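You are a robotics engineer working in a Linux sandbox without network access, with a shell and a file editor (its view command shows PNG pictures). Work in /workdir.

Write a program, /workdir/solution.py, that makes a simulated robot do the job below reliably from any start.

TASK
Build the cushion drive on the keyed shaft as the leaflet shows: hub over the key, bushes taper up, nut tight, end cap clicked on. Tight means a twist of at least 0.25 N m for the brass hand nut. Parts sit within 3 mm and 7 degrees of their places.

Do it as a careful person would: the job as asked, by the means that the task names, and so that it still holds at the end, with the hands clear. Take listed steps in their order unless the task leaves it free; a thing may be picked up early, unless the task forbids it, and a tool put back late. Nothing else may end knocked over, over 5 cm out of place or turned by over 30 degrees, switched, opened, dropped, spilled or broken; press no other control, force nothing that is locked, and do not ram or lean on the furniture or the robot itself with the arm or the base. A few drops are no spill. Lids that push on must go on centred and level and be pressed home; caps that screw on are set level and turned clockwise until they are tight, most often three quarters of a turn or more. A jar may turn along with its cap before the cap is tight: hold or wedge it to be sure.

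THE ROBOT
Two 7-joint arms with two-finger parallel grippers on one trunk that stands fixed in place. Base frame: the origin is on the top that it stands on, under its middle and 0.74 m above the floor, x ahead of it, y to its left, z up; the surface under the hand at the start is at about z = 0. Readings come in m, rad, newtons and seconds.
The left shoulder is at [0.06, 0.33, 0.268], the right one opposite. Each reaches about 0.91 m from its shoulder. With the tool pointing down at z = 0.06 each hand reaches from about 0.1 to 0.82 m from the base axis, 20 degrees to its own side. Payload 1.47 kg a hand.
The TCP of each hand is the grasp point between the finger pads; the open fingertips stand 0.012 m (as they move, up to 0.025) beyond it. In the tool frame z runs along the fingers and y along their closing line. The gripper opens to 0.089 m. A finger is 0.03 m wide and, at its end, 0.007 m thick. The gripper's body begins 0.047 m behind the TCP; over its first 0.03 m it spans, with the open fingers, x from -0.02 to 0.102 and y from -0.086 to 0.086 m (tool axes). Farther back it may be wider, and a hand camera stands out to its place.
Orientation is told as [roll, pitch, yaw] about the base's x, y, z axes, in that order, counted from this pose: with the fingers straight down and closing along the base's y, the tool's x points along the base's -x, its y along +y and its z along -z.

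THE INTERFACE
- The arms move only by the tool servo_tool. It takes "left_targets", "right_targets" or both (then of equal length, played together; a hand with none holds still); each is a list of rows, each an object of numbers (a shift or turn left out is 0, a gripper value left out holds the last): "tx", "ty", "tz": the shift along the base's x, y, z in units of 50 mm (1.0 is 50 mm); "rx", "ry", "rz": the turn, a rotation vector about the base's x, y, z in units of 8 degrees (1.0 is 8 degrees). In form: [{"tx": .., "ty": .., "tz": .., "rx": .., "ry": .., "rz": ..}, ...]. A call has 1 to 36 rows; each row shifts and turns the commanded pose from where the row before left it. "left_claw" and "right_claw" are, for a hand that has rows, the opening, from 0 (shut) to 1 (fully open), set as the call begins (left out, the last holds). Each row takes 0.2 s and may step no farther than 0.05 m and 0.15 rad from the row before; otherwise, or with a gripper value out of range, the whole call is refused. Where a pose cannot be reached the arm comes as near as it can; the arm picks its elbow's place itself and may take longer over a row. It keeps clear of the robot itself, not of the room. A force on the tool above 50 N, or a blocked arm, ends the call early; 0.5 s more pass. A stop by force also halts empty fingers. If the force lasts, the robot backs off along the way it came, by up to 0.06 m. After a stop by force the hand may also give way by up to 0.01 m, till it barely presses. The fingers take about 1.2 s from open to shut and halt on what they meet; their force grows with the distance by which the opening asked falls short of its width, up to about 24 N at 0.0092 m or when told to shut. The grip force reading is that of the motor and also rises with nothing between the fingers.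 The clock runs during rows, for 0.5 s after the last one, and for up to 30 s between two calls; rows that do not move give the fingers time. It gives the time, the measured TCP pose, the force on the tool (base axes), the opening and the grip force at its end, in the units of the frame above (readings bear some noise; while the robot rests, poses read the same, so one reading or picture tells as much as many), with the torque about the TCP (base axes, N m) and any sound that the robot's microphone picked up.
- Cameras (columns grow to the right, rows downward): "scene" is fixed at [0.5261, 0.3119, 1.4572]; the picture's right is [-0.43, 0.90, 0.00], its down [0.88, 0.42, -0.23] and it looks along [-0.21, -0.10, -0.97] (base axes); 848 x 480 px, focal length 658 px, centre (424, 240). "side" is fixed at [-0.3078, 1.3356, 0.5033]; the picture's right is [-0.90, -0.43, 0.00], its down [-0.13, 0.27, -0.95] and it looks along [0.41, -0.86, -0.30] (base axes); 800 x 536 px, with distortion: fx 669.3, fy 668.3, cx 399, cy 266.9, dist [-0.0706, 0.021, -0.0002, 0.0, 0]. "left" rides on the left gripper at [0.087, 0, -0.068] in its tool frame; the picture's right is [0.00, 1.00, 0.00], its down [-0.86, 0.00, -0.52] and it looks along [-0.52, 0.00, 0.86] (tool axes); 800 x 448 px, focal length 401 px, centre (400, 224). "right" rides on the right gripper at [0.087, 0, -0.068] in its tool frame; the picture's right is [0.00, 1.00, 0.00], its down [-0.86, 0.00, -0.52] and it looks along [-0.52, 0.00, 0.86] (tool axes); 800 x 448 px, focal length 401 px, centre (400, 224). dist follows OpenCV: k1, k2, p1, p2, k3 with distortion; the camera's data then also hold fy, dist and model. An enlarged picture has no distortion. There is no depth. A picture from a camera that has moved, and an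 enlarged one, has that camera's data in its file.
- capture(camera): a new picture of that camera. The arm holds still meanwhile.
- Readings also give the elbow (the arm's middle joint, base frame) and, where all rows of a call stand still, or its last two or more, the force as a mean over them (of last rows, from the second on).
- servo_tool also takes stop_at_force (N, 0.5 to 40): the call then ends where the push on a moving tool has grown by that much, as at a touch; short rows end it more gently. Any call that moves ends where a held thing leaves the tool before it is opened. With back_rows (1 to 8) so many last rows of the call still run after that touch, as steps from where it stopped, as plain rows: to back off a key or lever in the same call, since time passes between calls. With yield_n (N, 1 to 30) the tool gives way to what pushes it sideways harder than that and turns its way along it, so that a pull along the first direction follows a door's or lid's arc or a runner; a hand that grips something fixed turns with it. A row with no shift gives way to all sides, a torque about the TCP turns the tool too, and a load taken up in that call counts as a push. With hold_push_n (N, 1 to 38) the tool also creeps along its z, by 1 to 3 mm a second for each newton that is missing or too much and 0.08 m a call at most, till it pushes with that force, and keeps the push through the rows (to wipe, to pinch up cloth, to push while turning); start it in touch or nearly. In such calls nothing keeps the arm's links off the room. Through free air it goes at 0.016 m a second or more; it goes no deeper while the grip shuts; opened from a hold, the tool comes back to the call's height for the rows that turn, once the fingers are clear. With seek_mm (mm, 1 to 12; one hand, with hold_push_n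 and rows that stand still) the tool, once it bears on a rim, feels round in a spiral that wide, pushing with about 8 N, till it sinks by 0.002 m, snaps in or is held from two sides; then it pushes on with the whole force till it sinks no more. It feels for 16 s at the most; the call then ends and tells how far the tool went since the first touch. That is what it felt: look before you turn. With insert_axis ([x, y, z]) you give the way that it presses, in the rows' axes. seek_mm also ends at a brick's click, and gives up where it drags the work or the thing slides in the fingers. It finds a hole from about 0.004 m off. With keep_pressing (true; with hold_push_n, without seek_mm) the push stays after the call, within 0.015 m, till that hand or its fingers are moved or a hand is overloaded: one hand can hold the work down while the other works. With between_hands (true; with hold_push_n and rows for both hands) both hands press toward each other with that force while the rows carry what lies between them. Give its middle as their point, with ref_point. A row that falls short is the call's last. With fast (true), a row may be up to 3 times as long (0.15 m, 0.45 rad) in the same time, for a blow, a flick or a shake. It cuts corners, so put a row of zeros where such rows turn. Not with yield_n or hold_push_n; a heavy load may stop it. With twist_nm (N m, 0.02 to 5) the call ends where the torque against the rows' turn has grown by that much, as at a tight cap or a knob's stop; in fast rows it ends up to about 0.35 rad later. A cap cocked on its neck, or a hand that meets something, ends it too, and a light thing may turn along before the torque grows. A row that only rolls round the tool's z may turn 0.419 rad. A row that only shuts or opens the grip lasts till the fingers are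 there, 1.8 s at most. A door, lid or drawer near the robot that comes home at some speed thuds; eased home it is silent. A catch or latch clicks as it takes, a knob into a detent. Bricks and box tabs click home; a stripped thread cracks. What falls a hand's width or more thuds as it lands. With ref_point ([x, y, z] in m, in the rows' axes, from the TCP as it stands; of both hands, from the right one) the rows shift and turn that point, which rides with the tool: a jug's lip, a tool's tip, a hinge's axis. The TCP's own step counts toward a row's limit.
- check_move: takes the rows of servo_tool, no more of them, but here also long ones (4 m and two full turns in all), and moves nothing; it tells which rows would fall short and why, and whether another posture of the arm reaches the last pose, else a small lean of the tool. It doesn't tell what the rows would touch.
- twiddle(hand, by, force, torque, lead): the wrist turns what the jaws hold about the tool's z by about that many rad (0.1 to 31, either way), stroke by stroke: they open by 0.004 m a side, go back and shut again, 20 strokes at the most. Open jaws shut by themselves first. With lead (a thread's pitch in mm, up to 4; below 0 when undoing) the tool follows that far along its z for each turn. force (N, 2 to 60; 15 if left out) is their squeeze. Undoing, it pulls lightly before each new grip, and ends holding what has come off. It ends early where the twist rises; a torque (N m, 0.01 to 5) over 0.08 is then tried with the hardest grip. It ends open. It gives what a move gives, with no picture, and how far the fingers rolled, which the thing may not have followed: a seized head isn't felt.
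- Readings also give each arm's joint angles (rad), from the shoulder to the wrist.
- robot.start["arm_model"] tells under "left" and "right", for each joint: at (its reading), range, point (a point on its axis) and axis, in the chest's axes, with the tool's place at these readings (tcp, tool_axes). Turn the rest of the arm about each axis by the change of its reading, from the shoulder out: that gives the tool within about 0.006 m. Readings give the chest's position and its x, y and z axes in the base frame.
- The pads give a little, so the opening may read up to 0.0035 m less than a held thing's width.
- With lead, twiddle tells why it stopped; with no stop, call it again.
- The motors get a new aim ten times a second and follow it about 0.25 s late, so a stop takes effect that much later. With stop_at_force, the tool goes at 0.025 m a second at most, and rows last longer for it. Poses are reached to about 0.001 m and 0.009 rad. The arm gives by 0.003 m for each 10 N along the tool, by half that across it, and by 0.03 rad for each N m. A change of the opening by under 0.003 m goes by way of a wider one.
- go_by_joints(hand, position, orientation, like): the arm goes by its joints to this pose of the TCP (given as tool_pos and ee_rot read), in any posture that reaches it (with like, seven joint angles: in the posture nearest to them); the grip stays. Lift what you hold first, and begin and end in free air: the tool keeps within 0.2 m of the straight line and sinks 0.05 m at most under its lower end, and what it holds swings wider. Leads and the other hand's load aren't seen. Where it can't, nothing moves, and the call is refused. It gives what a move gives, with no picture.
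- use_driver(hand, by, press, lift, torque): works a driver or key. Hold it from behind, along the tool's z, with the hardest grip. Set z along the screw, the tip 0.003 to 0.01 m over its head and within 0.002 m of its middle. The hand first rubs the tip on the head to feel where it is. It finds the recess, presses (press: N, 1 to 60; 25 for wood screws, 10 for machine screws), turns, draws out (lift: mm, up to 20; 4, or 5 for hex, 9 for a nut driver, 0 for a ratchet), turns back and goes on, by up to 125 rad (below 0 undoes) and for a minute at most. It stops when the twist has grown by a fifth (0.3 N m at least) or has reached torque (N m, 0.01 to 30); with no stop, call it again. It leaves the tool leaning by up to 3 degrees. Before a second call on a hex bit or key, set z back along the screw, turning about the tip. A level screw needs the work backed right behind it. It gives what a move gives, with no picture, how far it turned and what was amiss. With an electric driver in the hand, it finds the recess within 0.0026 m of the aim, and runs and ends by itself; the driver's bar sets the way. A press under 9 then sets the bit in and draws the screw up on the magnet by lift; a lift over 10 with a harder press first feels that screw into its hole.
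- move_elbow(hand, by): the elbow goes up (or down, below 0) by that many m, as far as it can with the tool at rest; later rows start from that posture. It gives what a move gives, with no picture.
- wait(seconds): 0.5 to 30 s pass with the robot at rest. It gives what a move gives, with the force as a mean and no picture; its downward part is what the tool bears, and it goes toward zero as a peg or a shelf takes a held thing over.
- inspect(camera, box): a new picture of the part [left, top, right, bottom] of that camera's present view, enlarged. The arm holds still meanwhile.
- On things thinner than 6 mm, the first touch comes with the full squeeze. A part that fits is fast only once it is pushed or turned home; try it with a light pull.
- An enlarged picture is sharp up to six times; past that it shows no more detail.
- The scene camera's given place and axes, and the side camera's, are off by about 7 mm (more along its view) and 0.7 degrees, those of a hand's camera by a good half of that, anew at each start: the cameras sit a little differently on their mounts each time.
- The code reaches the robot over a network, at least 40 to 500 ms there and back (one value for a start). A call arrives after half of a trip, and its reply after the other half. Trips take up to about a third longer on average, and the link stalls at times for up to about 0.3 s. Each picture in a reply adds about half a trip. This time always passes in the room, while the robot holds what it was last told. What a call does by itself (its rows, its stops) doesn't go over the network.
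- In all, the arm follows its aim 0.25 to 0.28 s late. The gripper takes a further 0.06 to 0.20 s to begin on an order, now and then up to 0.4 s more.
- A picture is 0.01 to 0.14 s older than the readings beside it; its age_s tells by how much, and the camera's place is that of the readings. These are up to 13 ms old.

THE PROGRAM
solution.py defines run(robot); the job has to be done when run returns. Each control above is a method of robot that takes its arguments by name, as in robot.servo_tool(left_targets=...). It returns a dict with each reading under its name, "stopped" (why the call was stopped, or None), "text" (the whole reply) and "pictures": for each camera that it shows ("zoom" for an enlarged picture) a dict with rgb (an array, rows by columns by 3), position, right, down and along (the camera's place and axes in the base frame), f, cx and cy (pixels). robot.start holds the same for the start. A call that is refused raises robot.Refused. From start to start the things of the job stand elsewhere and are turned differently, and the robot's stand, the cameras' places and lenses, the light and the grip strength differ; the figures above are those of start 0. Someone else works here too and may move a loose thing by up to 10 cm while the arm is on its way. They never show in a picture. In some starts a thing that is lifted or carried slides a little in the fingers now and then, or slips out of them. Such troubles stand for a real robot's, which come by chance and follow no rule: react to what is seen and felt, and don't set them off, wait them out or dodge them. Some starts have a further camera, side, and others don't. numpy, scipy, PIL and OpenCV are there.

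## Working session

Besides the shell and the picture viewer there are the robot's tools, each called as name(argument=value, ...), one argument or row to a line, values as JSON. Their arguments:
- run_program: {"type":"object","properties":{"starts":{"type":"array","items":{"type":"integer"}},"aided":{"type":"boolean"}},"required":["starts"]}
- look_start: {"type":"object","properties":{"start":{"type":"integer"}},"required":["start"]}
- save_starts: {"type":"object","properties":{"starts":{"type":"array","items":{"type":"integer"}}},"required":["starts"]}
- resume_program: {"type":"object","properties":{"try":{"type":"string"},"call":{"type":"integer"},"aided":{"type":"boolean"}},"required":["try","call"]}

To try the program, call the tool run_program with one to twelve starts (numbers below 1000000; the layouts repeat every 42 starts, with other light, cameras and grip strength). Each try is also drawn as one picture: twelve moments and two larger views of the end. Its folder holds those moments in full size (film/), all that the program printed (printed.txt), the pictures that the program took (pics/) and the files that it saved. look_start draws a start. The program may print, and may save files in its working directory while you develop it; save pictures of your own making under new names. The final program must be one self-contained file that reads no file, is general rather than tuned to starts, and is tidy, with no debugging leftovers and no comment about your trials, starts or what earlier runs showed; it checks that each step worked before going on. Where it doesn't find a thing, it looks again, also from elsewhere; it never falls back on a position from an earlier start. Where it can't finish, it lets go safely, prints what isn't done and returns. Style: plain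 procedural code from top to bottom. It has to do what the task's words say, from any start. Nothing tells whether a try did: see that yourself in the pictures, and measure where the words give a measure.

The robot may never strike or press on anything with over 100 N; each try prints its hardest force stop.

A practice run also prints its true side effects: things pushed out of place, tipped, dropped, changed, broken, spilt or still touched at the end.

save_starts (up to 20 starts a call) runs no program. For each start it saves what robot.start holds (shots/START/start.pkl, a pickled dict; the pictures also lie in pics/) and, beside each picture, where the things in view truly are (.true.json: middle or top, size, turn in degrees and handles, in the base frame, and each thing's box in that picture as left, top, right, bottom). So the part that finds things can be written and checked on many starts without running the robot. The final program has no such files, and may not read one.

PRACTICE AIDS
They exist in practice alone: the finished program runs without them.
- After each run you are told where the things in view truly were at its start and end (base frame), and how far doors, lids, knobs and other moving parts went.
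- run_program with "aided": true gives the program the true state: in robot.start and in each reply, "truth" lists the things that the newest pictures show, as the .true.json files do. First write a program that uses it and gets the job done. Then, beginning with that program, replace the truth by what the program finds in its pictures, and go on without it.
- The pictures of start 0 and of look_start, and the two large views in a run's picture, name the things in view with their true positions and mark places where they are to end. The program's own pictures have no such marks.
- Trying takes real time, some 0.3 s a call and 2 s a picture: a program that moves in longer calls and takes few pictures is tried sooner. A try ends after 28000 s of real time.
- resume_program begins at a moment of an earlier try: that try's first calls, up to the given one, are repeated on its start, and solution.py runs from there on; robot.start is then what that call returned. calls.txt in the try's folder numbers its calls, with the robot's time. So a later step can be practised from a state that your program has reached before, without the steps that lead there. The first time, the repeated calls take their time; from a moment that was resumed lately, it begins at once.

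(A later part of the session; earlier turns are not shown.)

```bash
cd /workdir/dev; cat src/00*.py src/10_shapes.py src/40_arm.py
```

```text
"""Build the cushion drive: hub, pins, bushes, sleeve, pulley, washer, spacer, nut and cap."""
import re

import cv2
import numpy as np
from scipy import ndimage
from scipy.optimize import least_squares
from scipy.spatial.transform import Rotation

MM = 0.001
UP = np.array([0.0, 0.0, 1.0])

# ---------------------------------------------------------------- shapes

# Outlines of the turned parts: (radius, height) in mm, up the outside and down the bore.
OUTLINE = {
    "shaft": [(0, 16), (20, 16), (20, 26.3), (10, 26.3), (10, 95), (8.5, 96.5), (4.6, 96.5), (4.6, 125.5),
              (3.9, 126), (3.9, 128.4), (0, 128.4)],
    "hub": [(10.3, 0), (52.8, 0), (52.8, 7.8), (17, 8), (17, 45.9), (16.4, 46.5), (11.3, 46.5), (10.3, 45.4)],
    "pin": [(0, 0), (3.7, 0), (4.9, 1.2), (4.9, 7.4), (9, 7.4), (9, 11.2), (6, 11.4), (6, 34.3), (4.8, 35.5),
            (0, 35.5)],
    "bush": [(8.2, 0.2), (11, 0.2), (11, 17), (9, 21), (6.8, 21), (6.3, 20.5), (6.3, 2.1)],
    "sleeve": [(17.3, 0.3), (26, 0.3), (26, 4), (21, 4), (21, 37.2), (20.4, 37.8), (18.2, 37.8), (17.3, 37)],
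    "pulley": [(23.5, 0), (64.6, 0), (65.6, 1.2), (65.6, 3.5), (58.5, 9.7), (65.6, 16), (65.6, 18), (26.9, 18),
               (26.9, 32), (26, 33), (21.3, 32.8), (21.3, 2.2)],
    "washer": [(11.6, 0), (26, 0), (26, 7.4), (25.4, 8), (11.3, 8), (10.3, 7), (10.3, 1.3)],
    "spacer": [(12.5, 0), (14.6, 0), (15.9, 1.4), (15.9, 16.5), (15.4, 17), (11.2, 17), (10.3, 16), (10.3, 2.8)],
    "nut": [(5.3, 0), (12, 0), (12, 6), (19.6, 6), (19.6, 18), (6.1, 18), (5.3, 17.2)],
    "cap": [(5.5, 0), (9.5, 0), (9.5, 13.5), (5.6, 16.7), (0, 16.7), (0, 12), (5.5, 12)],
    "stand": [(0, 0), (64, 0), (64, 12), (47, 14), (47, 140), (58, 160), (58, 320), (0, 320)],
    "post": [(0, 0), (50, 0), (50, 45), (40, 45), (40, 95), (0, 95)],
    "pole": [(0, 0), (18, 0), (18, 500), (0, 500)],
}
HEIGHT = {kind: max(z for _, z in line) * MM for kind, line in OUTLINE.items()}
RADIUS = {kind: max(r for r, _ in line) * MM for kind, line in OUTLINE.items()}
# The six holes of hub and pulley: radius, chamfer and height of their face, in mm.
HOLES = {"hub": (5.2, 0.6, 8), "pulley": (11.7, 0.1, 18)}
HOLE_CIRCLE = 0.042
HOLE_ANGLES = np.radians(np.arange(30, 360, 60))
# In the leaflet's order: the height of each part's foot when it is home, and where it first has to fit.
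SEAT = {"hub": 0.0277, "pin": 0.0283, "bush": 0.0395, "sleeve": 0.0357, "pulley": 0.0397, "washer": 0.0742,
        "spacer": 0.0822, "nut": 0.107, "cap": 0.118}
ENTRY = {"hub": 0.0965, "pin": 0.0357, "bush": 0.0638, "sleeve": 0.0742, "pulley": 0.0735, "washer": 0.0965,
         "spacer": 0.0965, "nut": 0.1284, "cap": 0.1284}
# Fixtures are boxes (low corner, high corner) in their own frames.
BOXES = {
    "shaft": np.array([[-65, -75, 0], [65, 75, 16]]) * MM,
    "rack": np.array([[-18, -148.5, 0], [18, 148.5, 14.5]]) * MM,
    "leaflet": np.array([[0, -210, 5], [150, 210, 302]]) * MM,
    "stand": np.array([[-100, -35, 0], [0, 35, 55]]) * MM,
    "post": np.array([[-135, -32, 82], [64, 32, 112]]) * MM,
}
SCREWS = np.array([[x, y, 17] for x in (-53, 53) for y in (-63, 63)]) * MM
CELL, RIM = 0.25, 60
# The gripper's palm, body, control box, camera, camera stalk and wrist, in the tool frame.
BODY = np.array([[[-20, -48, -77], [20, 48, -47]], [[-36, -50, -170], [36, 50, -77]],
                 [[-58, -20, -116], [-30, 20, -80]], [[74, -14, -96], [108, 14, -60]],
                 [[36, -8, -125], [80, 8, -88]], [[-48, -48, -300], [48, 48, -170]]]) * MM


def unit(vector):
    return vector / (np.linalg.norm(vector, axis=-1, keepdims=True) + 1e-12)


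def turn(vector):
    return Rotation.from_rotvec(vector).as_matrix()


def turn_between(first, second):
    return Rotation.from_matrix(second @ np.swapaxes(first, -1, -2)).as_rotvec()


def wrap(angle, period=2 * np.pi):
    return (angle + period / 2) % period - period / 2


def level(angle):
    return np.stack([np.cos(angle), np.sin(angle), 0 * np.asarray(angle)], -1)


def heading(vector):
    return np.arctan2(vector[..., 1], vector[..., 0])


def make_thing(kind, place, axes=np.eye(3)):
    """A thing's frame lies in the middle of its foot, with z along its axis."""
    return {"kind": kind, "p": np.array(place, float), "R": axes}


def middle(thing):
    return thing["p"] + thing["R"][:, 2] * HEIGHT[thing["kind"]] / 2


def tilt_of(thing):
    return np.arccos(np.clip(thing["R"][2, 2], -1, 1))


def corners(low, high):
    return np.stack(np.meshgrid(*np.column_stack([low, high])), -1).reshape(-1, 3)


def distance_table(kind):
    """Signed distance to a part's outline over (height, radius)."""
    line = np.array(OUTLINE[kind], float)
    line[line[:, 0] == 0, 0] = -2
    size = ((line.max(0) + [RIM, 2 * RIM]) / CELL).astype(int)
    solid = np.zeros(size[::-1], np.uint8)
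    cv2.fillPoly(solid, [np.round((line + [0, RIM]) / CELL).astype(np.int32)], 1)
    return (ndimage.distance_transform_edt(1 - solid) - ndimage.distance_transform_edt(solid) + solid) * CELL * MM


DISTANCE = {kind: distance_table(kind) for kind in OUTLINE}


def box_distance(points, low, high):
    out = np.maximum(low - points, points - high)
    return np.linalg.norm(np.maximum(out, 0), axis=-1) + np.minimum(out.max(-1), 0)


def distance_to(thing, points):
    """Signed distance from points to a thing."""
    kind = thing["kind"]
    local = (points - thing["p"]) @ thing["R"]
    if kind not in OUTLINE:
        return box_distance(local, *BOXES[kind])
    table = DISTANCE[kind]
    radius = np.hypot(local[..., 0], local[..., 1])
    row = np.clip((local[..., 2] / MM + RIM) / CELL + 0.5, 0, table.shape[0] - 1).astype(int)
    column = np.minimum(radius / MM / CELL + 0.5, table.shape[1] - 1).astype(int)
    distance = table[row, column]
    if kind in HOLES:
        angle = wrap(heading(local) - HOLE_ANGLES[0], np.pi / 3)
        off = np.hypot(radius * np.cos(angle) - HOLE_CIRCLE, radius * np.sin(angle))
        distance = np.maximum(distance, (HOLES[kind][0] + HOLES[kind][1] / 2) * MM - off)
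    if kind in BOXES:
        distance = np.minimum(distance, box_distance(local, *BOXES[kind]))
    return distance


def ring(radius, height, centre=(0, 0, 0)):
    """Points and tangents of a level circle, sizes in mm."""
    angle = np.linspace(0, 2 * np.pi, int(np.clip(radius * 4, 20, 72)), endpoint=False)
    return np.hstack([(level(angle) * radius + UP * height) * MM + centre, level(angle + np.pi / 2)])


def stroke(start, end, count):
    """Points and tangents of a straight edge."""
    start, end = np.array(start, float), np.array(end, float)
    points = start + (np.arange(count)[:, None] + 0.5) / count * (end - start)
    return np.hstack([points, np.tile(unit(end - start), (count, 1))])


def frame_edges(ends, count):
    return [stroke(ends[i - 1], ends[i], count) for i in range(len(ends))]


def fixed_edges(kind):
    """The creases of a thing, as points and tangents in its own frame."""
    edges = [ring(r, z) for r, z in OUTLINE.get(kind, []) if r > 0]
    if kind in HOLES:
        radius, chamfer, face = HOLES[kind]
        for centre in level(HOLE_ANGLES) * HOLE_CIRCLE:
            edges += [ring(radius + chamfer, face, centre), ring(radius, face - chamfer, centre)]
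    if kind in BOXES:
        (x0, y0, z0), (x1, y1, z1) = BOXES[kind]
        if kind == "leaflet":
            edges += frame_edges([(x0, y0, z0), (x0, y1, z0), (x0, y1, z1), (x0, y0, z1)], 60)
        else:
            edges += frame_edges([(x0, y0, z1), (x1, y0, z1), (x1, y1, z1), (x0, y1, z1)], 30)
    if kind == "shaft":
        edges += [ring(r, 0, screw) for screw in SCREWS for r in (2.3, 4.3)]
    return np.vstack(edges)


EDGES = {kind: fixed_edges(kind) for kind in {**OUTLINE, **BOXES}}


def outline_edges(thing, eye):
    """Creases and silhouette lines of a thing as seen from a point, in the base frame."""
    seen_from = (eye - thing["p"]) @ thing["R"]
    away, bearing = np.hypot(*seen_from[:2]), heading(seen_from)
    edges = [EDGES[thing["kind"]]]
    line = np.array(OUTLINE.get(thing["kind"], [(0, 0)])) * MM
    for (r0, z0), (r1, z1) in zip(line[:-1], line[1:]):
        if z1 - z0 > 3 * MM:
            cosine = (r0 + (r1 - r0) / (z1 - z0) * (seen_from[2] - z0)) / (away + 1e-9)
            if abs(cosine) < 0.9:
                for side in level(bearing + np.array([-1, 1]) * np.arccos(cosine)):
                    count = int(min((z1 - z0) / (1.2 * MM), 24))
                    edges.append(stroke(side * r0 + UP * z0, side * r1 + UP * z1, count))
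    edges = np.vstack(edges)
    return edges[:, :3] @ thing["R"].T + thing["p"], edges[:, 3:] @ thing["R"].T


def tip_reach(width):
    """How far the fingertips stand beyond the TCP at this opening."""
    return -0.030 + np.sqrt(0.055 ** 2 - (width / 2 - 0.009) ** 2)


def finger_boxes(width):
    """Pads, finger backs and links as boxes in the tool frame."""
    half, tip = width / 2, tip_reach(width)
    boxes = np.array([[[-0.015, half, tip - 0.045], [0.015, half + 0.007, tip]],
                      [[-0.012, half + 0.005, tip - 0.06], [0.012, half + 0.014, tip - 0.012]],
                      [[-0.015, half + 0.004, tip - 0.075], [0.015, half + 0.024, tip - 0.042]],
                      [[-0.008, half + 0.01, tip - 0.095], [0.008, half / 1.25 + 0.051, tip - 0.06]]])
    return np.vstack([boxes, np.sort(boxes * [1, -1, 1], axis=1)])



# ---------------------------------------------------------------- moving

DOWN, AT_ZERO = np.diag([1.0, -1.0, -1.0]), np.diag([-1.0, 1.0, -1.0])
CAMERA = np.array([0.087, 0.0, -0.068])
OPEN, SAFE_HEIGHT = 0.089, 0.21
# How far the arm gives for each newton, along the tool's axes.
GIVE = np.array([0.00015, 0.00015, 0.0003])
OTHER = {"left": "right", "right": "left"}
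OUTWARD = {"left": 1, "right": -1}


def call(name, **arguments):
    """Use one of the robot's controls and keep its readings; a held part goes along with its hand."""
    reply = getattr(STATE["robot"], name)(**arguments)
    if "left_tool_pos" in reply:
        before = {hand: tool_pose(hand) for hand in SHOULDER}
        STATE["reading"] = reply
        for hand, part in STATE["held"].items():
            part.update(carried(part, before[hand], tool_pose(hand)))
    for sound in re.findall("snap|pop", str(reply.get("heard"))):
        STATE["snapped"] = sound == "snap" and STATE["step"] == "cap"
    return reply


def carried(part, before, after):
    """Where a held part is after the tool has gone from one pose to another."""
    rotation = after[1] @ before[1].T
    return {**part, "p": after[0] + rotation @ (part["p"] - before[0]), "R": rotation @ part["R"]}


def reading(hand, name):
    return np.array(STATE["reading"][f"{hand}_{name}"])


def tool_pose(hand):
    return reading(hand, "tool_pos"), Rotation.from_euler("xyz", reading(hand, "ee_rot")).as_matrix() @ AT_ZERO


def tool_axes(yaw, pitch=0.0):
    """Fingers down, the camera's side toward a heading, pitched about the closing line."""
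    return turn(UP * yaw) @ turn([0, pitch, 0]) @ DOWN


def raised(pose, by=0.0, least=0.0):
    place = pose[0] + UP * by
    return place + UP * max(least - place[2], 0), pose[1]


def backed(pose, by):
    return pose[0] - pose[1][:, 2] * by, pose[1]


def look(hand):
    """A picture from a hand, once the arm has come to rest."""
    call("wait", seconds=0.5)
    picture = call("capture", camera=hand)["pictures"][hand]
    return make_view(picture, hand, tool_pose(hand), reading(hand, "width"))


def forward(hand, joints):
    """Tool places and axes, joint points and joint axes for rows of joint angles."""
    model, chest = STATE["robot"].start["arm_model"][hand], np.array(STATE["reading"]["chest position"])
    rotation, shift, points, axes = np.tile(np.eye(3), (len(joints), 1, 1)), chest, [], []
    for angle, point, axis in zip((joints - model["at"]).T, np.array(model["point"]), unit(np.array(model["axis"]))):
        points.append(rotation @ point + shift)
        axes.append(rotation @ axis)
        rotation = rotation @ turn(angle[:, None] * axis)
        shift = points[-1] - rotation @ point
    return (rotation @ model["tcp"] + shift, rotation @ np.array(model["tool_axes"]).T,
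            np.stack(points, 1), np.stack(axes, 1))


def inverse(hand, places, axes, near=None):
    """Elbow-up joint angles for rows of tool poses, and how far each stays inside the joints' ranges."""
    low, high = np.array(STATE["robot"].start["arm_model"][hand]["range"]).T
    joints = np.tile([0, -0.2, 0, 1.4, 0, 1.6, 0] if near is None else near, (len(places), 1))
    if near is None:
        senses = np.sign(forward(hand, joints[:1])[3][0, :, 2])
        bearing = heading(places - 0.27 * axes[:, :, 2] - SHOULDER[hand])
        joints[:, 0] = senses[0] * bearing
        joints[:, 6] = senses[6] * wrap(heading(np.cross(UP, axes[:, :, 1])) - bearing)
    ease = np.array([1, 1, 0.3, 1, 1, 1, 1])
    for _ in range(25):
        now, now_axes, points, spins = forward(hand, joints)
        error = np.hstack([places - now, 0.3 * turn_between(now_axes, axes)])
        if abs(error).max() < 1e-4:
            break
        slopes = np.concatenate([np.cross(spins, now[:, None] - points), 0.3 * spins], 2) * ease[:, None]
        damped = slopes.transpose(0, 2, 1) @ slopes + 1e-3 * np.eye(6)
        step = (slopes @ np.linalg.solve(damped, error[..., None]))[..., 0] * ease
        joints = np.clip(joints + step / np.maximum(abs(step).max(1, keepdims=True) / 0.4, 1), low, high)
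    room = np.minimum(joints - low, high - joints).min(1)
    return joints, np.where(abs(error).max(1) < 0.001, room, -1.0)


def joints_for(hand, pose, near=None):
    joints, room = inverse(hand, pose[0][None], pose[1][None], near)
    return joints[0] if room[0] >= 0 else None


def box_points(low, high, spacing):
    """Points on the faces of a box."""
    ticks = [np.linspace(a, b, 1 + int(np.ceil((b - a) / spacing))) for a, b in zip(low, high)]
    points = np.stack(np.meshgrid(*ticks), -1).reshape(-1, 3)
    return points[box_distance(points, low, high) > -1e-9]


def finger_points(width):
    return np.vstack([box_points(*box, spacing * MM) for box, spacing in zip(finger_boxes(width), (5, 7, 10, 12) * 2)])


BODY_POINTS = np.vstack([box_points(*box, spacing * MM) for box, spacing in zip(BODY, (10, 25, 14, 14, 16, 34))])


def hand_points(*widths):
    """Points on the hand in the tool frame, with the fingers at each of these openings."""
    return np.vstack([BODY_POINTS] + [finger_points(width) for width in widths])


def bounds(thing):
    """The low and the high corner of a box round a thing, in the base frame."""
    kind = thing["kind"]
    ends = [corners(*BOXES[kind])] if kind in BOXES else []
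    if kind in OUTLINE:
        ends.append(corners([-RADIUS[kind], -RADIUS[kind], 0], [RADIUS[kind], RADIUS[kind], HEIGHT[kind]]))
    ends = np.vstack(ends) @ thing["R"].T + thing["p"]
    return ends.min(0), ends.max(0)


def clearance(points, places, axes, things):
    """For rows of tool poses: the least distance of points on the tool from the things and the bench top."""
    points = points @ axes.transpose(0, 2, 1) + places[:, None]
    gap = points[..., 2].min(1) + 0.002
    points = points.reshape(-1, 3)
    for thing in things:
        low, high = bounds(thing)
        near = np.nonzero(np.all((points > low - 0.03) & (points < high + 0.03), axis=1))[0]
        np.minimum.at(gap, near * len(gap) // len(points), distance_to(thing, points[near]))
    return gap


def settle(hand, goal, exact=True):
    """Note where the arm is now aimed; tells whether it got to the goal."""
    place, axes = tool_pose(hand)
    arrived = np.linalg.norm(place - goal[0]) < 0.004 and np.linalg.norm(turn_between(axes, goal[1])) < 0.025
    force = reading(hand, "force")
    give = axes @ (GIVE * (force @ axes)) * (np.linalg.norm(force) > 4)
    STATE["aim"][hand] = goal if arrived and exact and not STATE["reading"]["stopped"] else (place - give, axes)
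    return arrived


def rows_through(hand, poses, speed):
    """Rows of the servo that lead straight from pose to pose."""
    (place, axes), rows = STATE["aim"][hand], []
    for goal, goal_axes in poses:
        shift, spin = goal - place, turn_between(axes, goal_axes)
        count = int(np.ceil(max(np.linalg.norm(shift) / (0.2 * speed), np.linalg.norm(spin) / 0.14, 1)))
        row = np.r_[shift / 0.05, np.degrees(spin) / 8] / count
        rows += [dict(zip(("tx", "ty", "tz", "rx", "ry", "rz"), row.tolist()))] * count
        place, axes = goal, goal_axes
    return rows


def within_reach(hand, pose):
    """Whether the arm would get from here to a pose, give or take a little."""
    text = call("check_move", **{hand + "_targets": rows_through(hand, [pose], 0.2)})["text"]
    return all(float(metres) < 0.0025 for metres in re.findall(r"short by ([\d.]+) m", text))


def move(hand, poses, speed=0.2, width=None, **options):
    """Move the tool straight from pose to pose; tells whether it got to the last."""
    rows = rows_through(hand, poses, speed)
    if width is not None:
        options[hand + "_claw"] = float(min(width / OPEN, 1))
    for first in range(0, len(rows), 36):
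        if call("servo_tool", **{hand + "_targets": rows[first:first + 36]}, **options)["stopped"]:
            break
    return settle(hand, poses[-1], "hold_push_n" not in options)


def set_fingers(hand, width):
    move(hand, [STATE["aim"][hand]], width=width)
    return reading(hand, "width")


def swing(hand, goal, points, things, lowest, margin):
    """The lowest clear way by the joints from over here to over a goal: its poses and last joint angles."""
    for height in np.arange(lowest, 0.4, 0.02):
        ends = [raised(pose, least=height) for pose in (tool_pose(hand), goal)]
        first, last = joints_for(hand, ends[0], reading(hand, "joint angles")), joints_for(hand, ends[1])
        if first is not None and last is not None:
            count = 2 + int(max(abs(last - first)[:6].max() / 0.05, abs(last - first)[6] / 0.13))
            places, axes, _, _ = forward(hand, np.linspace(first, last, count))
            gaps = clearance(points, places, axes, things)
            near_ends = [0.7 * gaps[end] + 0.1 * np.linalg.norm(places - places[end], axis=1) for end in (0, -1)]
            if np.all(gaps > np.minimum(margin, np.minimum(*near_ends))):
                return [ends[0], *zip(places[1:-1], axes[1:-1]), ends[1]], last
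    return None, None


def go_by_joints(hand, pose, joints):
    angles = Rotation.from_matrix(pose[1] @ AT_ZERO).as_euler("xyz")
    try:
        call("go_by_joints", hand=hand, position=pose[0].tolist(), orientation=angles.tolist(), like=joints.tolist())
    except STATE["robot"].Refused:
        return False
    return settle(hand, pose, exact=False)


def travel(hand, pose, width=OPEN):
    """Bring an empty hand to a pose, over all that stands on the bench; the other hand makes way."""
    if STATE["parked"][OTHER[hand]] is False:
        park(OTHER[hand])
    STATE["parked"][hand] = False
    way, joints = swing(hand, pose, hand_points(width), STATE["things"], SAFE_HEIGHT, 0.03)
    if way is None:
        return False
    if way[0][0][2] > reading(hand, "tool_pos")[2] + 0.005:
        move(hand, [way[0]])
    if not go_by_joints(hand, way[-1], joints) and not move(hand, way):
        return False
    if way[-1][0][2] > pose[0][2] + 0.001 or abs(reading(hand, "width") - width) > 0.004:
        return move(hand, [pose], width=width)
    return True


def park(hand):
    """Swing an arm out to its own side."""
    STATE["parked"][OTHER[hand]], other = True, STATE["parked"][OTHER[hand]]
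    bearing = OUTWARD[hand] * np.pi / 2
    arrived = travel(hand, (SHOULDER[hand] + level(bearing) * 0.44 + UP * 0.42, tool_axes(bearing)))
    STATE["parked"].update({hand: arrived, OTHER[hand]: other})
    return arrivedcat: 'src/00*.py': No such file or directory
```

```bash
cd /workdir/dev; cat src/50_plan.py src/60_job.py
```

```text
# ---------------------------------------------------------------- planning

# The face by which a part is held: its radius and its lowest and highest point, in mm.
FACE = {"hub": (17, 33, 46), "pin": (6, 12, 34.3), "bush": (11, 1, 17), "sleeve": (21, 26, 37),
        "pulley": (26.9, 23.5, 32), "washer": (26, 0.5, 7.5), "spacer": (15.9, 2, 16.5), "nut": (19.6, 6, 18),
        "cap": (9.5, 1, 13.5)}
# The turn after which a part fits its place again; parts not named fit at any turn.
PERIOD = {"hub": 360, "pulley": 60}
YAWS = np.arange(0, 360, 15)
YAW_TURNS = turn(np.radians(YAWS)[:, None] * UP)
STEEPEST = np.radians(62)
# The arms keep their hands this far from the axes of their stands.
STAND_ROOM = 0.086


def nearer_hand(point):
    return "left" if point[1] > 0 else "right"


def grip_width(kind):
    return 2 * FACE[kind][0] * MM


def holds_of(kind):
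    """For each pitch of the tool against a part: the tool's axes, its places in the part's frame and their costs."""
    if kind not in STATE["holds"]:
        _, low, high = np.array(FACE[kind]) * MM
        line = np.linspace(low, high, 50)[:, None] * UP
        tip, fingers = tip_reach(grip_width(kind)), hand_points(grip_width(kind) + 0.003)
        fingers = fingers[(fingers[:, 1] >= 0) & (fingers[:, 2] > -0.07)]
        tips = grid(0.024, 0.0015, [[0.55, 0, 0], UP]) + UP * (low + high) / 2
        STATE["holds"][kind] = []
        for pitch in np.radians(np.arange(-180, 180, 10)):
            axes = tool_axes(0, pitch)
            local, places = (line - tips[:, None]) @ axes, tips - axes[:, 2] * tip
            touch = (abs(local[..., 0]) < 0.014) & (local[..., 2] < -0.0005) & (local[..., 2] > -0.03)
            length = touch.mean(1) * (high - low)
            enough = min(0.014, high - low)
            fits = length > 0.45 * enough
            fits[fits] = distance_to(make_thing(kind, [0, 0, 0]), fingers @ axes.T + places[fits, None]).min(1) > 0.0011
            costs = 4 * np.maximum(1 - length / enough, 0) ** 2 + length / 0.1 + abs(tips[:, 0]) / 0.02
            STATE["holds"][kind].append((axes, places[fits], costs[fits]))
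    return STATE["holds"][kind]


def squared_up(part):
    """A round part with its frame turned so that y lies level."""
    axis = part["R"][:, 2]
    if part["kind"] in PERIOD:
        return part
    if abs(axis[2]) > 0.9999:
        axis = part["p"] - SHOULDER[nearer_hand(part["p"])]
    return {**part, "R": turn(UP * heading(axis)) @ turn([0, tilt_of(part), 0])}


def likely_holds(part, seat, coaxial):
    """A few holds at each pitch that keep the fingers off the ground at both ends: (least cost, cost, place, axes)."""
    holds, pad = [], corners(*finger_boxes(grip_width(part["kind"]))[0])
    for axes, places, costs in holds_of(part["kind"]):
        pads, leans, room = pad @ axes.T + places[:, None], [], 1.0
        for thing in (part, seat):
            ups = thing["R"][2] @ YAW_TURNS
            up = ups[(ups @ axes[:, 2]).argmin()]
            leans.append(np.arccos(np.clip(-up @ axes[:, 2], -1, 1)))
            room = np.minimum(room, (pads @ up).min(1) - (EDGES[part["kind"]][:, :3] @ up).min())
        fits = (room > 0.0012) & ((abs(places[:, 0]) < 1e-4) & (axes[2, 2] < -0.999) | (not coaxial))
        if max(leans) < STEEPEST and fits.any():
            costs = np.where(fits, costs + np.maximum(1 - room / 0.004, 0), np.inf)
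            choices = {(costs + places @ (axes[:, 2] * shallow)).argmin() 
                       for shallow in (0, 130, [400, 0, 0], [1500, 0, 0], 500 * UP)}
            holds += [(costs[i] + sum(leans), costs[i], places[i], axes) for i in choices]
    return sorted(holds, key=lambda hold: hold[0])


def rate_poses(parts, hold, widths, things, wanted):
    """The tool's poses round parts for one hold, with a cost that is endless where the hand doesn't fit."""
    frames = np.vstack([part["R"] @ YAW_TURNS for part in parts])
    places = frames @ hold[0] + np.repeat([part["p"] for part in parts], len(YAWS), 0)
    axes = frames @ hold[1]
    lean = np.arccos(np.clip(-axes[:, 2, 2], -1, 1))
    gaps = np.where((lean < STEEPEST) & (abs(axes[:, 2, 1]) < 0.1), 1.0, 0.0)
    opened = hand_points(widths[-1])
    for foot in SHOULDER.values():
        if np.linalg.norm(parts[0]["p"] - foot) < 0.25:
            away = np.linalg.norm((opened @ axes.transpose(0, 2, 1) + places[:, None] - foot)[..., :2], axis=2)
            gaps *= away.min(1) > STAND_ROOM
    for points, back in ((finger_points(widths[-1]), 0), (hand_points(*widths), 0), (opened, 0.03)):
        fits = gaps > 0.001
        if fits.any():
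            gaps[fits] = np.minimum(gaps[fits], clearance(points - UP * back, places[fits], axes[fits], things))
    return places, axes, np.where(gaps > 0.001, lean + 2 * np.maximum(1 - gaps / wanted, 0) ** 2, np.inf)


def rate_reach(hand, places, axes, costs, banned):
    """Add how hard the poses are for an arm to reach; gives the wrist's angles too."""
    costs, wrist = costs.copy(), np.zeros(len(costs))
    for bad_hand, (place, bad_axes) in banned:
        if bad_hand == hand:
            costs[(np.linalg.norm(places - place, axis=1) < 0.03) & (np.sum(axes * bad_axes, (1, 2)) > 2.9)] = np.inf
    reach = np.linalg.norm((places - 0.27 * axes[:, :, 2] - SHOULDER[hand])[:, :2], axis=1)
    fits = np.isfinite(costs) & (reach > 0.13) & (reach < 0.68)
    costs[~fits] = np.inf
    if fits.any():
        joints, room = inverse(hand, places[fits], axes[fits])
        points = forward(hand, joints)[2]
        links = np.concatenate([np.linspace(points[:, 3], points[:, 4], 10), np.linspace(points[:, 5], places[fits], 6)])
        pole = known("pole")[0]
        clear = ((np.linalg.norm(((links - pole["p"]) @ pole["R"])[..., :2], axis=2).min(0) > 0.11)
                 & (np.linalg.norm((links - SHOULDER[OTHER[hand]])[..., :2], axis=2).min(0) > 0.21)
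                 & (room > 0.02))
        costs[fits] += (np.where(clear, 0.04 / np.maximum(room, 0.02), np.inf) + 0.3 * abs(joints[:, 4])
                        + 10 * np.maximum(0.2 - reach[fits], 0) + 4 * np.maximum(reach[fits] - 0.5, 0))
        wrist[fits] = joints[:, 6]
    return costs, wrist


def plan_transfer(part, seats, banned=(), coaxial=False):
    """Choose hand, pose and opening for taking a part to one of the seats; None where there is no way."""
    width, others, part = grip_width(part["kind"]), all_but(part), squared_up(part)
    matched = np.tile((YAWS[:, None] - YAWS) % PERIOD.get(part["kind"], 15) == 0, len(seats))
    openings = [(0, [width, width + 0.014]), (0.6, [width, width + 0.007]), (0.8, np.linspace(width, OPEN, 7))]
    best = {"cost": np.inf}
    for least, hold_cost, *hold in likely_holds(part, seats[0], coaxial):
        if 1.3 * least + 0.4 > best["cost"]:
            break
        puts, put_costs = None, {}
        for extra, widths in openings:
            if least + extra + 0.4 > best["cost"]:
                break
            picks = rate_poses([part], hold, widths, others, 0.007)
            for hand in SHOULDER:
                pick_cost, pick_wrist = rate_reach(hand, *picks, banned)
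                if hold_cost + extra + pick_cost.min() >= best["cost"]:
                    continue
                puts = puts or rate_poses(seats, hold, [width, width + 0.006], others, 0.004)
                put_cost, put_wrist = put_costs[hand] = put_costs.get(hand) or rate_reach(hand, *puts, banned)
                costs = np.where(matched, pick_cost[:, None] + put_cost, np.inf) + hold_cost + extra
                costs += 0.15 * abs(pick_wrist[:, None] - put_wrist) + 0.3 * STATE["parked"][hand]
                i, j = np.unravel_index(costs.argmin(), costs.shape)
                if costs[i, j] < best["cost"]:
                    best = {"cost": costs[i, j], "hand": hand, "opening": widths[-1], "seats": seats,
                            "pick": (picks[0][i], picks[1][i])}
    return best if "hand" in best else None


def plan_put(hand, part, seats, banned):
    """The best seat for the part in a hand and the tool's pose there; None where there is none."""
    (place, axes), width, frame = tool_pose(hand), grip_width(part["kind"]), part["R"]
    if part["kind"] not in PERIOD:
        frame = frame @ turn(UP * (heading(axes[:, 1] @ frame) + np.pi / 2))
    puts = rate_poses(seats, ((place - part["p"]) @ frame, frame.T @ axes), [width, width + 0.006], all_but(part), 0.004)
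    costs, wrist = rate_reach(hand, *puts, banned)
    costs += np.where(np.tile(YAWS % PERIOD.get(part["kind"], 15), len(seats)), np.inf, 0)
    best = (costs + 0.15 * abs(wrist - reading(hand, "joint angles")[6])).argmin()
    return (seats[best // len(YAWS)], (puts[0][best], puts[1][best])) if np.isfinite(costs[best]) else None


def resting_places(part, tilt):
    """Roomy places on the bench, within easy reach, for setting a part down at a tilt."""
    spots = grid(0.42, 0.02) + [0.3, 0, 0]
    spots = spots[abs(spots[:, 0] - 0.33) < 0.14]
    room = np.min([distance_to(thing, spots + UP * 0.01) for thing in all_but(part)], axis=0)
    places = []
    for foot in SHOULDER.values():
        awkward = np.maximum(abs(np.linalg.norm(spots - foot, axis=1) - 0.38) - 0.06, 0)
        spot = spots[(np.minimum(room, 0.09) - awkward - 0.03 * np.linalg.norm(spots - part["p"], axis=1)).argmax()]
        sides = np.radians([-120, -90, -60, 60, 90, 120] if 0 < tilt < np.pi else [0])
        places += [resting(part["kind"], spot, tilt, heading(spot - foot) + side) for side in sides]
    return places


# ---------------------------------------------------------------- surveying

COUNT = {"pulley": 1, "hub": 1, "washer": 1, "sleeve": 1, "cap": 1, "nut": 1, "spacer": 1, "bush": 6, "pin": 6}
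# Camera places for seeing the whole bench: bearing from the shoulder, distance, height and pitch.
SURVEY = [(100, 0.40, 0.38, -10), (55, 0.50, 0.40, -20), (30, 0.38, 0.37, 0), (20, 0.52, 0.42, -25),
          (-20, 0.52, 0.42, -25), (-50, 0.40, 0.38, -10), (-85, 0.34, 0.38, 0)]
# Camera places round a point, wide and close: side, pitch and distance.
ROUND_ABOUT = [(100, 0, 0.29), (0, -10, 0.31), (-100, 0, 0.29)]
CLOSE_BY = [(90, 0, 0.24), (-90, 0, 0.24)]


def known(kind, seated=None):
    return [thing for thing in STATE["things"]
            if thing["kind"] == kind and seated in (None, thing.get("seated", False))]


def all_but(part):
    return [thing for thing in STATE["things"] if thing is not part]


def seats_for(kind):
    """The free places of the drive for a kind of part."""
    shaft = known("shaft")[0]
    spots, yaw = [shaft["p"]], heading(shaft["R"][:, 0]) * (kind == "hub")
    if kind == "pin":
        spots = [hub["p"] + hub["R"] @ spot for hub in known("hub", True) for spot in level(HOLE_ANGLES) * HOLE_CIRCLE]
    elif kind == "bush":
        spots = [pin["p"] for pin in known("pin", True)]
    elif kind == "pulley":
        bearings = np.array([heading(bush["p"] - shaft["p"]) for bush in known("bush", True)])
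        yaw = np.angle(np.exp(6j * (bearings - HOLE_ANGLES[0])).sum()) / 6
    return [{**make_thing(kind, spot * [1, 1, 0] + UP * SEAT[kind], turn(UP * yaw)), "seated": True} for spot in spots
            if all(np.linalg.norm((spot - part["p"])[:2]) > 0.015 for part in known(kind, True))]


def survey(hand):
    """Pictures of an arm's half of the bench, each time from somewhat other places."""
    views, offset = [], [0, 12, -10][STATE["surveys"].count(hand) % 3]
    STATE["surveys"].append(hand)
    for bearing, distance, height, pitch in SURVEY:
        bearing = OUTWARD[hand] * np.radians(bearing + offset)
        axes = tool_axes(bearing, np.radians(pitch))
        if travel(hand, (SHOULDER[hand] + level(bearing) * distance + UP * height - axes @ CAMERA, axes)):
            views.append(look(hand))
    return views


def look_at(hand, point, stations):
    """Pictures of a point from stations: side counted from the arm's bearing, pitch and distance."""
    views = []
    for side, pitch, distance in stations:
        axes = tool_axes(heading(point - SHOULDER[hand]) + np.radians(side), np.radians(pitch))
        if travel(hand, (point - axes @ (CAMERA + distance * unit(np.array([-0.37, 0, 0.93]))), axes)):
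            views.append(look(hand))
    return views


def find_shaft():
    """Survey the bench till the shaft is found; gives the pictures."""
    views = []
    for _ in range(3):
        views += survey("right") + survey("left")
        shaft = find_fixture(views, "shaft", np.radians(np.arange(-90, 90, 6)))
        if shaft:
            STATE["things"].append(shaft)
            return views
    raise RuntimeError("the shaft was not found")


def measure_camera(hand, views):
    """Measure a camera's mount on the shaft's plate; adds its pictures to the views and gives the shaft's pose."""
    shaft = known("shaft")[0]
    for side in (100, 60, 140):
        views += look_at(hand, shaft["p"] + UP * 0.017, [(-side, 0, 0.28), (100 - side, -20, 0.29), (side, 0, 0.28)])
        measured = measure_mount(hand, views_of([view for view in views if view["hand"] == hand], shaft["p"], 12), shaft)
        if measured:
            return measured
    raise RuntimeError(f"the {hand} camera could not be measured on the plate")


def study_bench():
    """Find the fixtures, measure both cameras' mounts, then find the parts."""
    views, shaft = find_shaft(), known("shaft")[0]
    others = [find_fixture(views, "rack", np.radians(np.arange(-90, 90, 3))),
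              find_fixture(views, "leaflet", np.radians(np.arange(-30, 30, 3)), np.radians(30))]
    others = [thing for thing in others if thing]
    STATE["things"] += others
    left, right = measure_camera("left", views), measure_camera("right", views)
    shaft.update(left, p=(left["p"] + right["p"]) / 2)
    shaft.update(face_the_key(views_of(views, shaft["p"], 6), shaft))
    for thing in others:
        thing.update(refine(views, thing, ON_BENCH, widths=(4, 3, 2, 1.5)))
    for kind, count in COUNT.items():
        STATE["things"] += best_parts(fit_on_bench(views, kind, count, STATE["things"]), STATE["things"])[:count]
    for hub in known("hub"):
        hub.update(face_the_key(views_of(views, hub["p"]), hub))


def misses(part):
    """How often a part was looked or reached for in vain at this place."""
    return sum(np.linalg.norm(middle(part) - place) < 0.008 for place in STATE["misses"])


def likeliest(parts):
    """The best of several sightings with its worth, which each miss at that place lessens."""
    return max([(part["merit"] * 0.8 ** misses(part), part) for part in parts], key=lambda pair: pair[0],
               default=(0.0, None))


def sightings_on_things(views, kind, near):
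    """Poses of a part that has come to rest on the things near a place, or on its own seat."""
    things = STATE["things"]
    carriers = [thing for thing in things if thing["kind"] in ("shaft", "rack", *HOLES)
                and distance_to(thing, near * [1, 1, 0]) < 0.1 and tilt_of(thing) < 0.1]
    parts = best_parts([pose for carrier in carriers for pose in fit_perched(views, kind, carrier, things)], things)
    if kind == STATE["step"] and any(carrier["kind"] == "shaft" for carrier in carriers):
        fresh = [without_known_edges(view, things) for view in views_of(views, known("shaft")[0]["p"] + UP * 0.05, 3)]
        parts += [fit_on_seat(fresh, seat, things) for seat in seats_for(kind)]
    return [part for part in parts if part["merit"] > 0.25]


def find_again(kind, near):
    """Look for a missing part: round the place where it was last, round the drive, then over the whole bench."""
    hand, things, views, on_things = nearer_hand(near), STATE["things"], [], []
    for place in (near, known("shaft")[0]["p"], hand, OTHER[hand]):
        close = not isinstance(place, str)
        views += look_at(hand, place * [1, 1, 0] + UP * 0.02, ROUND_ABOUT) if close else survey(place)
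        if not views:
            continue
        parts = best_parts(fit_on_bench(views, kind, COUNT[kind] - len(known(kind)), things), things)
        if close and likeliest(parts)[0] < 0.5:
            on_things += sightings_on_things(views, kind, place)
        worth, part = likeliest(parts + on_things)
        if worth > 0.34 or (part and place is OTHER[hand]):
            things.append(face_the_key(views_of(views, part["p"]), part) if kind == "hub" else part)
            return


def lose(part):
    """A part is not where it was thought to be: forget it and look for it."""
    STATE["things"] = all_but(part)
    STATE["misses"].append(middle(part))
    find_again(part["kind"], part["p"])
```

```bash
cd /workdir/dev; cat src/70_handle.py
```

```text
# ---------------------------------------------------------------- handling

def aligned(tool, part, seat):
    """The tool's pose that brings the held part to a seat by the smallest turn."""
    rotation = Rotation.align_vectors(seat["R"][:, 2], part["R"][:, 2])[0].as_matrix()
    if part["kind"] in PERIOD:
        twist = heading(seat["R"][:, 0]) - heading(rotation @ part["R"][:, 0])
        rotation = turn(UP * wrap(twist, np.radians(PERIOD[part["kind"]]))) @ rotation
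    return seat["p"] + rotation @ (tool[0] - part["p"]), rotation @ tool[1]


def holding(hand, part):
    return -0.005 < reading(hand, "width") - grip_width(part["kind"]) < 0.002


def inspect_part(hand, part):
    """Measure a part from close by; tells whether it is there."""
    views, kind, blockers = [look(hand)], part["kind"], things_near(all_but(part), part["p"])
    seen = polish(views, sweep(views, part, grid(0.003, 0.0005), blockers), ON_BENCH, blockers)
    if abs(part["R"][2, 2]) > 0.999:
        standing = fit_standing(views, kind, middle(part) * [1, 1, 0], all_but(part))
        seen = standing if standing["merit"] > seen["merit"] + 0.04 else seen
    if seen["merit"] > 0.3:
        part.update(face_the_key(views, seen) if kind == "hub" else seen)
    return seen["merit"] > 0.3


def choose_plan(part, banned, aside=False):
    """A plan straight to the drive, or else to a place on the bench where the part is easier to take."""
    plan = None if aside else plan_transfer(part, seats_for(part["kind"]), banned, part["kind"] == "nut")
    for tilt in (0, np.radians(97 if part["kind"] == "pin" else 90), np.pi):
        plan = plan or plan_transfer(part, resting_places(part, tilt), banned)
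    return plan


def in_the_way(part, banned):
    """A loose neighbour without which the part could be taken."""
    things = STATE["things"]
    loose = [thing for thing in things_near(all_but(part), part["p"], 0.2)
             if thing["kind"] in COUNT and not thing.get("seated")]
    for other in sorted(loose, key=lambda thing: np.linalg.norm(thing["p"] - part["p"])):
        STATE["things"] = all_but(other)
        plan, STATE["things"] = choose_plan(part, banned), things
        if plan:
            return other
    return None


def approach(part, aside):
    """Plan, go over the part and measure it, till the plan stands; None where there is none for now."""
    banned = []
    for _ in range(10):
        plan = choose_plan(part, banned, aside)
        if plan is None:
            other = not aside and in_the_way(part, banned)
            return transfer(other, aside=True) if other else None
        hand, pick, before = plan["hand"], plan["pick"], dict(part)
        if travel(hand, backed(pick, 0.07), plan["opening"]):
            if not inspect_part(hand, part) and not misses(part):
                return lose(part)
            plan["pick"] = aligned(pick, before, part)
            if np.linalg.norm(plan["pick"][0] - pick[0]) > 0.004 or np.sum(plan["pick"][1] * pick[1]) < 2.99:
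                continue
            if within_reach(hand, plan["pick"]):
                return plan
        banned.append((hand, pick))
    return None


def grasp(plan, part):
    """Close the fingers on a part and lift it; tells whether they hold it."""
    hand, pick = plan["hand"], plan["pick"]
    move(hand, [backed(pick, 0.02)], speed=0.1)
    if move(hand, [pick], stop_at_force=6):
        set_fingers(hand, 0)
        if holding(hand, part):
            place, axes = tool_pose(hand)
            across = axes[:, 1]
            part["R"] = turn(np.cross(across, part["R"][:, 2]) * (across @ part["R"][:, 2])) @ part["R"]
            part["p"] = part["p"] + across * ((place - middle(part)) @ across)
            STATE["held"][hand] = part
            rises = [seat["p"][2] + hover_over(seat) - part["p"][2] for seat in plan["seats"]
                     if np.linalg.norm((seat["p"] - part["p"])[:2]) < 0.008]
            lifted = raised(pick, max([0.012 * (plan["opening"] < OPEN), *rises]))
            move(hand, [lifted, backed(lifted, 0.04)], speed=0.1)
            return True
    set_fingers(hand, plan["opening"])
    move(hand, [backed(pick, 0.07)], speed=0.1)
    return False


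def carry(hand, part, goal):
    """Carry the held part low and slowly to a pose of the tool; tells whether it got there."""
    place, axes = tool_pose(hand)
    skin = (EDGES[part["kind"]][::3, :3] @ part["R"].T + part["p"] - place) @ axes
    points = np.vstack([hand_points(grip_width(part["kind"])), skin])
    lowest = place[2] + 0.04 - (points @ axes.T + place)[:, 2].min()
    way, _ = swing(hand, goal, points, all_but(part), lowest, 0.015)
    return way is not None and move(hand, [*way, goal], speed=0.15)


def measure_held(view, part):
    """Measure how a part lies in the fingers; tells whether it lies about as it was taken."""
    axes, pivot = view["tool"][1], middle(part)
    still = refine([view], part, np.array([0.001, 0.0003, 0, 0, 0, 0.02]), axes=axes, widths=(4, 3, 2, 1.5, 1))
    slid = []
    for angle in np.radians(np.arange(-30, 31, 5)):
        rotation = turn(axes[:, 1] * angle)
        tilted = {**part, "p": pivot + rotation @ (part["p"] - pivot), "R": rotation @ part["R"]}
        slid.append(sweep([view], tilted, grid(0.009, 0.00075, axes.T[::2])))
    slid = [refine([view], pose, np.array([0.002, 0.0003, 0.002, 0.003, 0.05, 0.02]), axes=axes)
            for pose in sorted(slid, key=lambda pose: -np.nansum(match([view], pose)))[:3]]
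    merits = [merit([view], still)] + [merit([view], pose) - 0.06 for pose in slid]
    before = dict(part)
    part.update([still, *slid][np.argmax(merits)], merit=max(merits))
    return np.linalg.norm(part["p"] - before["p"]) < 0.004 and part["R"][:, 2] @ before["R"][:, 2] > 0.997


def measure_seat(view, held, seat):
    """Measure the hub under a pin, or the pin under a bush, once more; gives the seat anew."""
    if not seat.get("seated") or held["kind"] not in ("pin", "bush"):
        return seat
    under = min(known("hub" if held["kind"] == "pin" else "pin", True),
                key=lambda thing: np.linalg.norm(thing["p"] - seat["p"]))
    play = np.array([0.0002, 0.0002, 0, 0, 0, 0.03] if held["kind"] == "pin" else [0.0005, 0.0005, 0, 0, 0, 0])
    under.update(refine([view], under, play, things_near(all_but(under), held["p"]), widths=(3, 2, 1.5, 1)))
    return min(seats_for(held["kind"]), key=lambda other: np.linalg.norm(other["p"] - seat["p"]))


def entry_over(seat):
    """How far over its seat a part first has to fit."""
    return ENTRY[seat["kind"]] - seat["p"][2] if seat.get("seated") else 0.008


def hover_over(seat):
    """How far over its seat a part is carried."""
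    on_shaft = seat.get("seated") and COUNT[seat["kind"]] == 1
    return HEIGHT["shaft"] + 0.012 - seat["p"][2] if on_shaft else entry_over(seat) + 0.018


def lower(hand, part, height, force=8):
    """Lower the held part straight down till its foot is at a height or it bears."""
    move(hand, [raised(STATE["aim"][hand], height - part["p"][2])], stop_at_force=force)


def centre(hand, part, seat):
    """Hold the part just over its entry, aiming off by what the arm falls short."""
    goal = raised(aligned(tool_pose(hand), part, seat), entry_over(seat) + 0.0035)
    if hover_over(seat) > entry_over(seat) + 0.025:
        move(hand, [raised(goal, hover_over(seat) - entry_over(seat) - 0.01)], speed=0.05)
    for _ in range(4):
        if not move(hand, [goal], stop_at_force=8):
            return False
        miss = (seat["p"] - part["p"]) * [1, 1, 0]
        if np.linalg.norm(miss) < 0.0004:
            break
        goal = (goal[0] + miss, goal[1])
    return True


def insert(hand, part, seat):
    """Lower the held part onto its seat, feeling for the way in where it bears; tells whether it is down."""
    if not centre(hand, part, seat):
        return False
    lower(hand, part, seat["p"][2] - 0.003)
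    for spiral in (2, 4):
        if holding(hand, part) and part["p"][2] > seat["p"][2] + 0.002:
            move(hand, [STATE["aim"][hand]], hold_push_n=12, seek_mm=spiral, insert_axis=[0, 0, -1])
    return holding(hand, part) and part["p"][2] < seat["p"][2] + 0.002


def release(hand):
    part = STATE["held"].pop(hand)
    move(hand, [tool_pose(hand)], width=grip_width(part["kind"]) + 0.006)
    move(hand, [raised(STATE["aim"][hand], 0.075)], speed=0.1)


def deliver(hand, part, seats):
    """Bring the held part to one of the seats and leave it there; tells whether that worked."""
    banned = []
    for _ in range(5):
        choice = holding(hand, part) and plan_put(hand, part, seats, banned)
        if not choice:
            break
        seat, put = choice
        if not carry(hand, part, raised(put, hover_over(seat))):
            banned.append((hand, put))
            continue
        view = look(hand)
        if not measure_held(view, part):
            continue
        seat = measure_seat(view, part, seat)
        if insert(hand, part, seat):
            release(hand)
            part.update(seat, merit=0.4)
            return True
        move(hand, [raised(put, hover_over(seat))], speed=0.05)
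    return False


def check_seated(hand, part):
    """Look whether a part sits home; one that is caught higher up counts as loose, one that is gone is sought."""
    views = [look(hand)]
    seen = fit_on_seat(views, part, all_but(part))
    if seen["merit"] < 0.25 or not seen["seated"]:
        seen = fit_on_seat(views + look_at(hand, middle(part), CLOSE_BY), part, all_but(part))
    part.update(seen)
    if seen["merit"] < 0.2:
        lose(part)


def transfer(part, aside=False):
    """Make one attempt to bring a part to the drive, or to set it aside."""
    part["attempts"] = part.get("attempts", 0) + 1
    plan = approach(part, aside)
    if plan is None:
        return
    hand = plan["hand"]
    if not grasp(plan, part):
        lose(part)
    elif deliver(hand, part, plan["seats"]):
        if part.get("seated"):
            check_seated(hand, part)
    elif not deliver(hand, part, resting_places(part, 0)):
        if holding(hand, part):
            raise RuntimeError(f"the {part['kind']} could not be put down")
        lose(STATE["held"].pop(hand))


# ---------------------------------------------------------------- the job

TIGHT, PITCH = 0.3, 1.5
# The height of the nut's foot when it is screwed down on the spacer.
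NUT_DOWN = 0.098


def busy_hand():
    return "right" if STATE["parked"]["left"] else "left"


def next_part(kind):
    """The loose part to take next: awkward ones first, while there is room on the hub, then the nearest."""
    return min(known(kind, False), key=lambda part: (
        part.get("attempts", 0) // 2, tilt_of(part) < 0.1 and part["p"][2] < 0.02,
        np.linalg.norm(part["p"] - SHOULDER[nearer_hand(part["p"])]) > 0.17,
        np.linalg.norm(part["p"] - SHOULDER[busy_hand()])))


def fit_all(kind):
    """Bring all parts of a kind to their seats."""
    STATE["step"], searches = kind, 0
    for _ in range(2 * COUNT[kind] + 8):
        if known(kind, False):
            transfer(next_part(kind))
        elif len(known(kind)) < COUNT[kind] and searches < 3:
            searches += 1
            find_again(kind, known("shaft")[0]["p"] + level(2.1 * searches) * 0.12)
    if len(known(kind, True)) < COUNT[kind]:
        raise RuntimeError(f"a {kind} could not be {'fitted' if known(kind, False) else 'found'}")


def measure_bushes():
    """Measure all bushes anew, so that the pulley's holes meet them; any that isn't home is fitted again."""
    views = look_at(busy_hand(), known("shaft")[0]["p"] + UP * 0.05, CLOSE_BY)
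    for bush in known("bush", True):
        seen = fit_on_seat(views, bush, all_but(bush))
        if seen["merit"] > 0.25:
            bush.update(seen)
    fit_all("bush")


def over_shaft(hand, height, width):
    """The tool upright on the shaft's axis, its fingertips at a height."""
    place = known("shaft")[0]["p"] + UP * (height + tip_reach(width))
    return place, tool_axes(heading(place - SHOULDER[hand]))


def measure_height(hand, part):
    """Look from over the shaft how high a part sits on it."""
    if not travel(hand, over_shaft(hand, 0.16, 0.054), 0.054):
        raise RuntimeError("the shaft is out of reach")
    views = [look(hand)]
    part["p"] = known("shaft")[0]["p"] + UP * part["p"][2]
    part["p"] = sweep(views, part, grid(0.012, 0.0002, [UP]))["p"]
    return part["p"][2]


def tighten_nut():
    """Screw the nut down till it is on the spacer and the wrist measures the twist."""
    hand, nut, width = busy_hand(), known("nut")[0], grip_width("nut")
    for _ in range(6):
        place, axes = over_shaft(hand, measure_height(hand, nut) + 0.005, width)
        if not move(hand, [(place, axes)], stop_at_force=8):
            continue
        stopped = call("twiddle", hand=hand, by=22, torque=TIGHT + 0.05, lead=PITCH)["stopped"]
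        settle(hand, (place, axes), exact=False)
        twist = 0.0
        if stopped:
            set_fingers(hand, 0)
            place, axes = STATE["aim"][hand]
            move(hand, [(place, turn(-UP * angle) @ axes) for angle in np.arange(0.04, 0.6, 0.04)], twist_nm=TIGHT)
            twist = -reading(hand, "moment")[2]
            set_fingers(hand, 0.054)
        if twist > TIGHT - 0.02 and measure_height(hand, nut) < NUT_DOWN + 0.003:
            return twist
    raise RuntimeError("the nut did not come tight")


def press_cap():
    """Press on the cap with the shut fingers, unless it has snapped on already."""
    hand, cap = busy_hand(), known("cap")[0]
    for force in (10, 20, 30):
        if not STATE["snapped"]:
            top = measure_height(hand, cap) + HEIGHT["cap"]
            set_fingers(hand, 0)
            move(hand, [over_shaft(hand, top - 0.015, 0)], stop_at_force=force)
            move(hand, [raised(STATE["aim"][hand], 0.03)], speed=0.05)
    if not STATE["snapped"]:
        raise RuntimeError("the cap was not heard to click")


def let_go():
    """Set down what is still held, and take both hands away."""
    for hand, part in list(STATE["held"].items()):
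        if not deliver(hand, part, resting_places(part, 0)):
            lower(hand, part, 0.0, force=5)
            release(hand)
    for hand in SHOULDER:
        if not STATE["parked"][hand] and not park(hand):
            move(hand, [raised(STATE["aim"][hand], least=0.3)])


def begin(robot):
    STATE.update(robot=robot, reading=robot.start, held={}, holds={}, misses=[], surveys=[], snapped=False,
                 step=None, parked={"left": False, "right": False})
    STATE["aim"] = {hand: tool_pose(hand) for hand in SHOULDER}
    STATE["things"] = [make_thing("stand", foot) for foot in SHOULDER.values()]
    STATE["things"] += [make_thing("post", [0, 0, 0]), make_thing("pole", [-0.012, 0, 0.11], turn([0, -0.22, 0]))]


def run(robot):
    begin(robot)
    left_to_do = list(SEAT)
    try:
        study_bench()
        for kind in SEAT:
            if kind == "pulley":
                measure_bushes()
            fit_all(kind)
            if kind == "nut":
                print(f"The nut is tight: {tighten_nut():.2f} N m.")
            if kind == "cap":
                press_cap()
            left_to_do.remove(kind)
        print("The drive is built.")
    except (RuntimeError, robot.Refused) as trouble:
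        print(f"Not done: {', '.join(left_to_do)}; {trouble}.")
    let_go()
```

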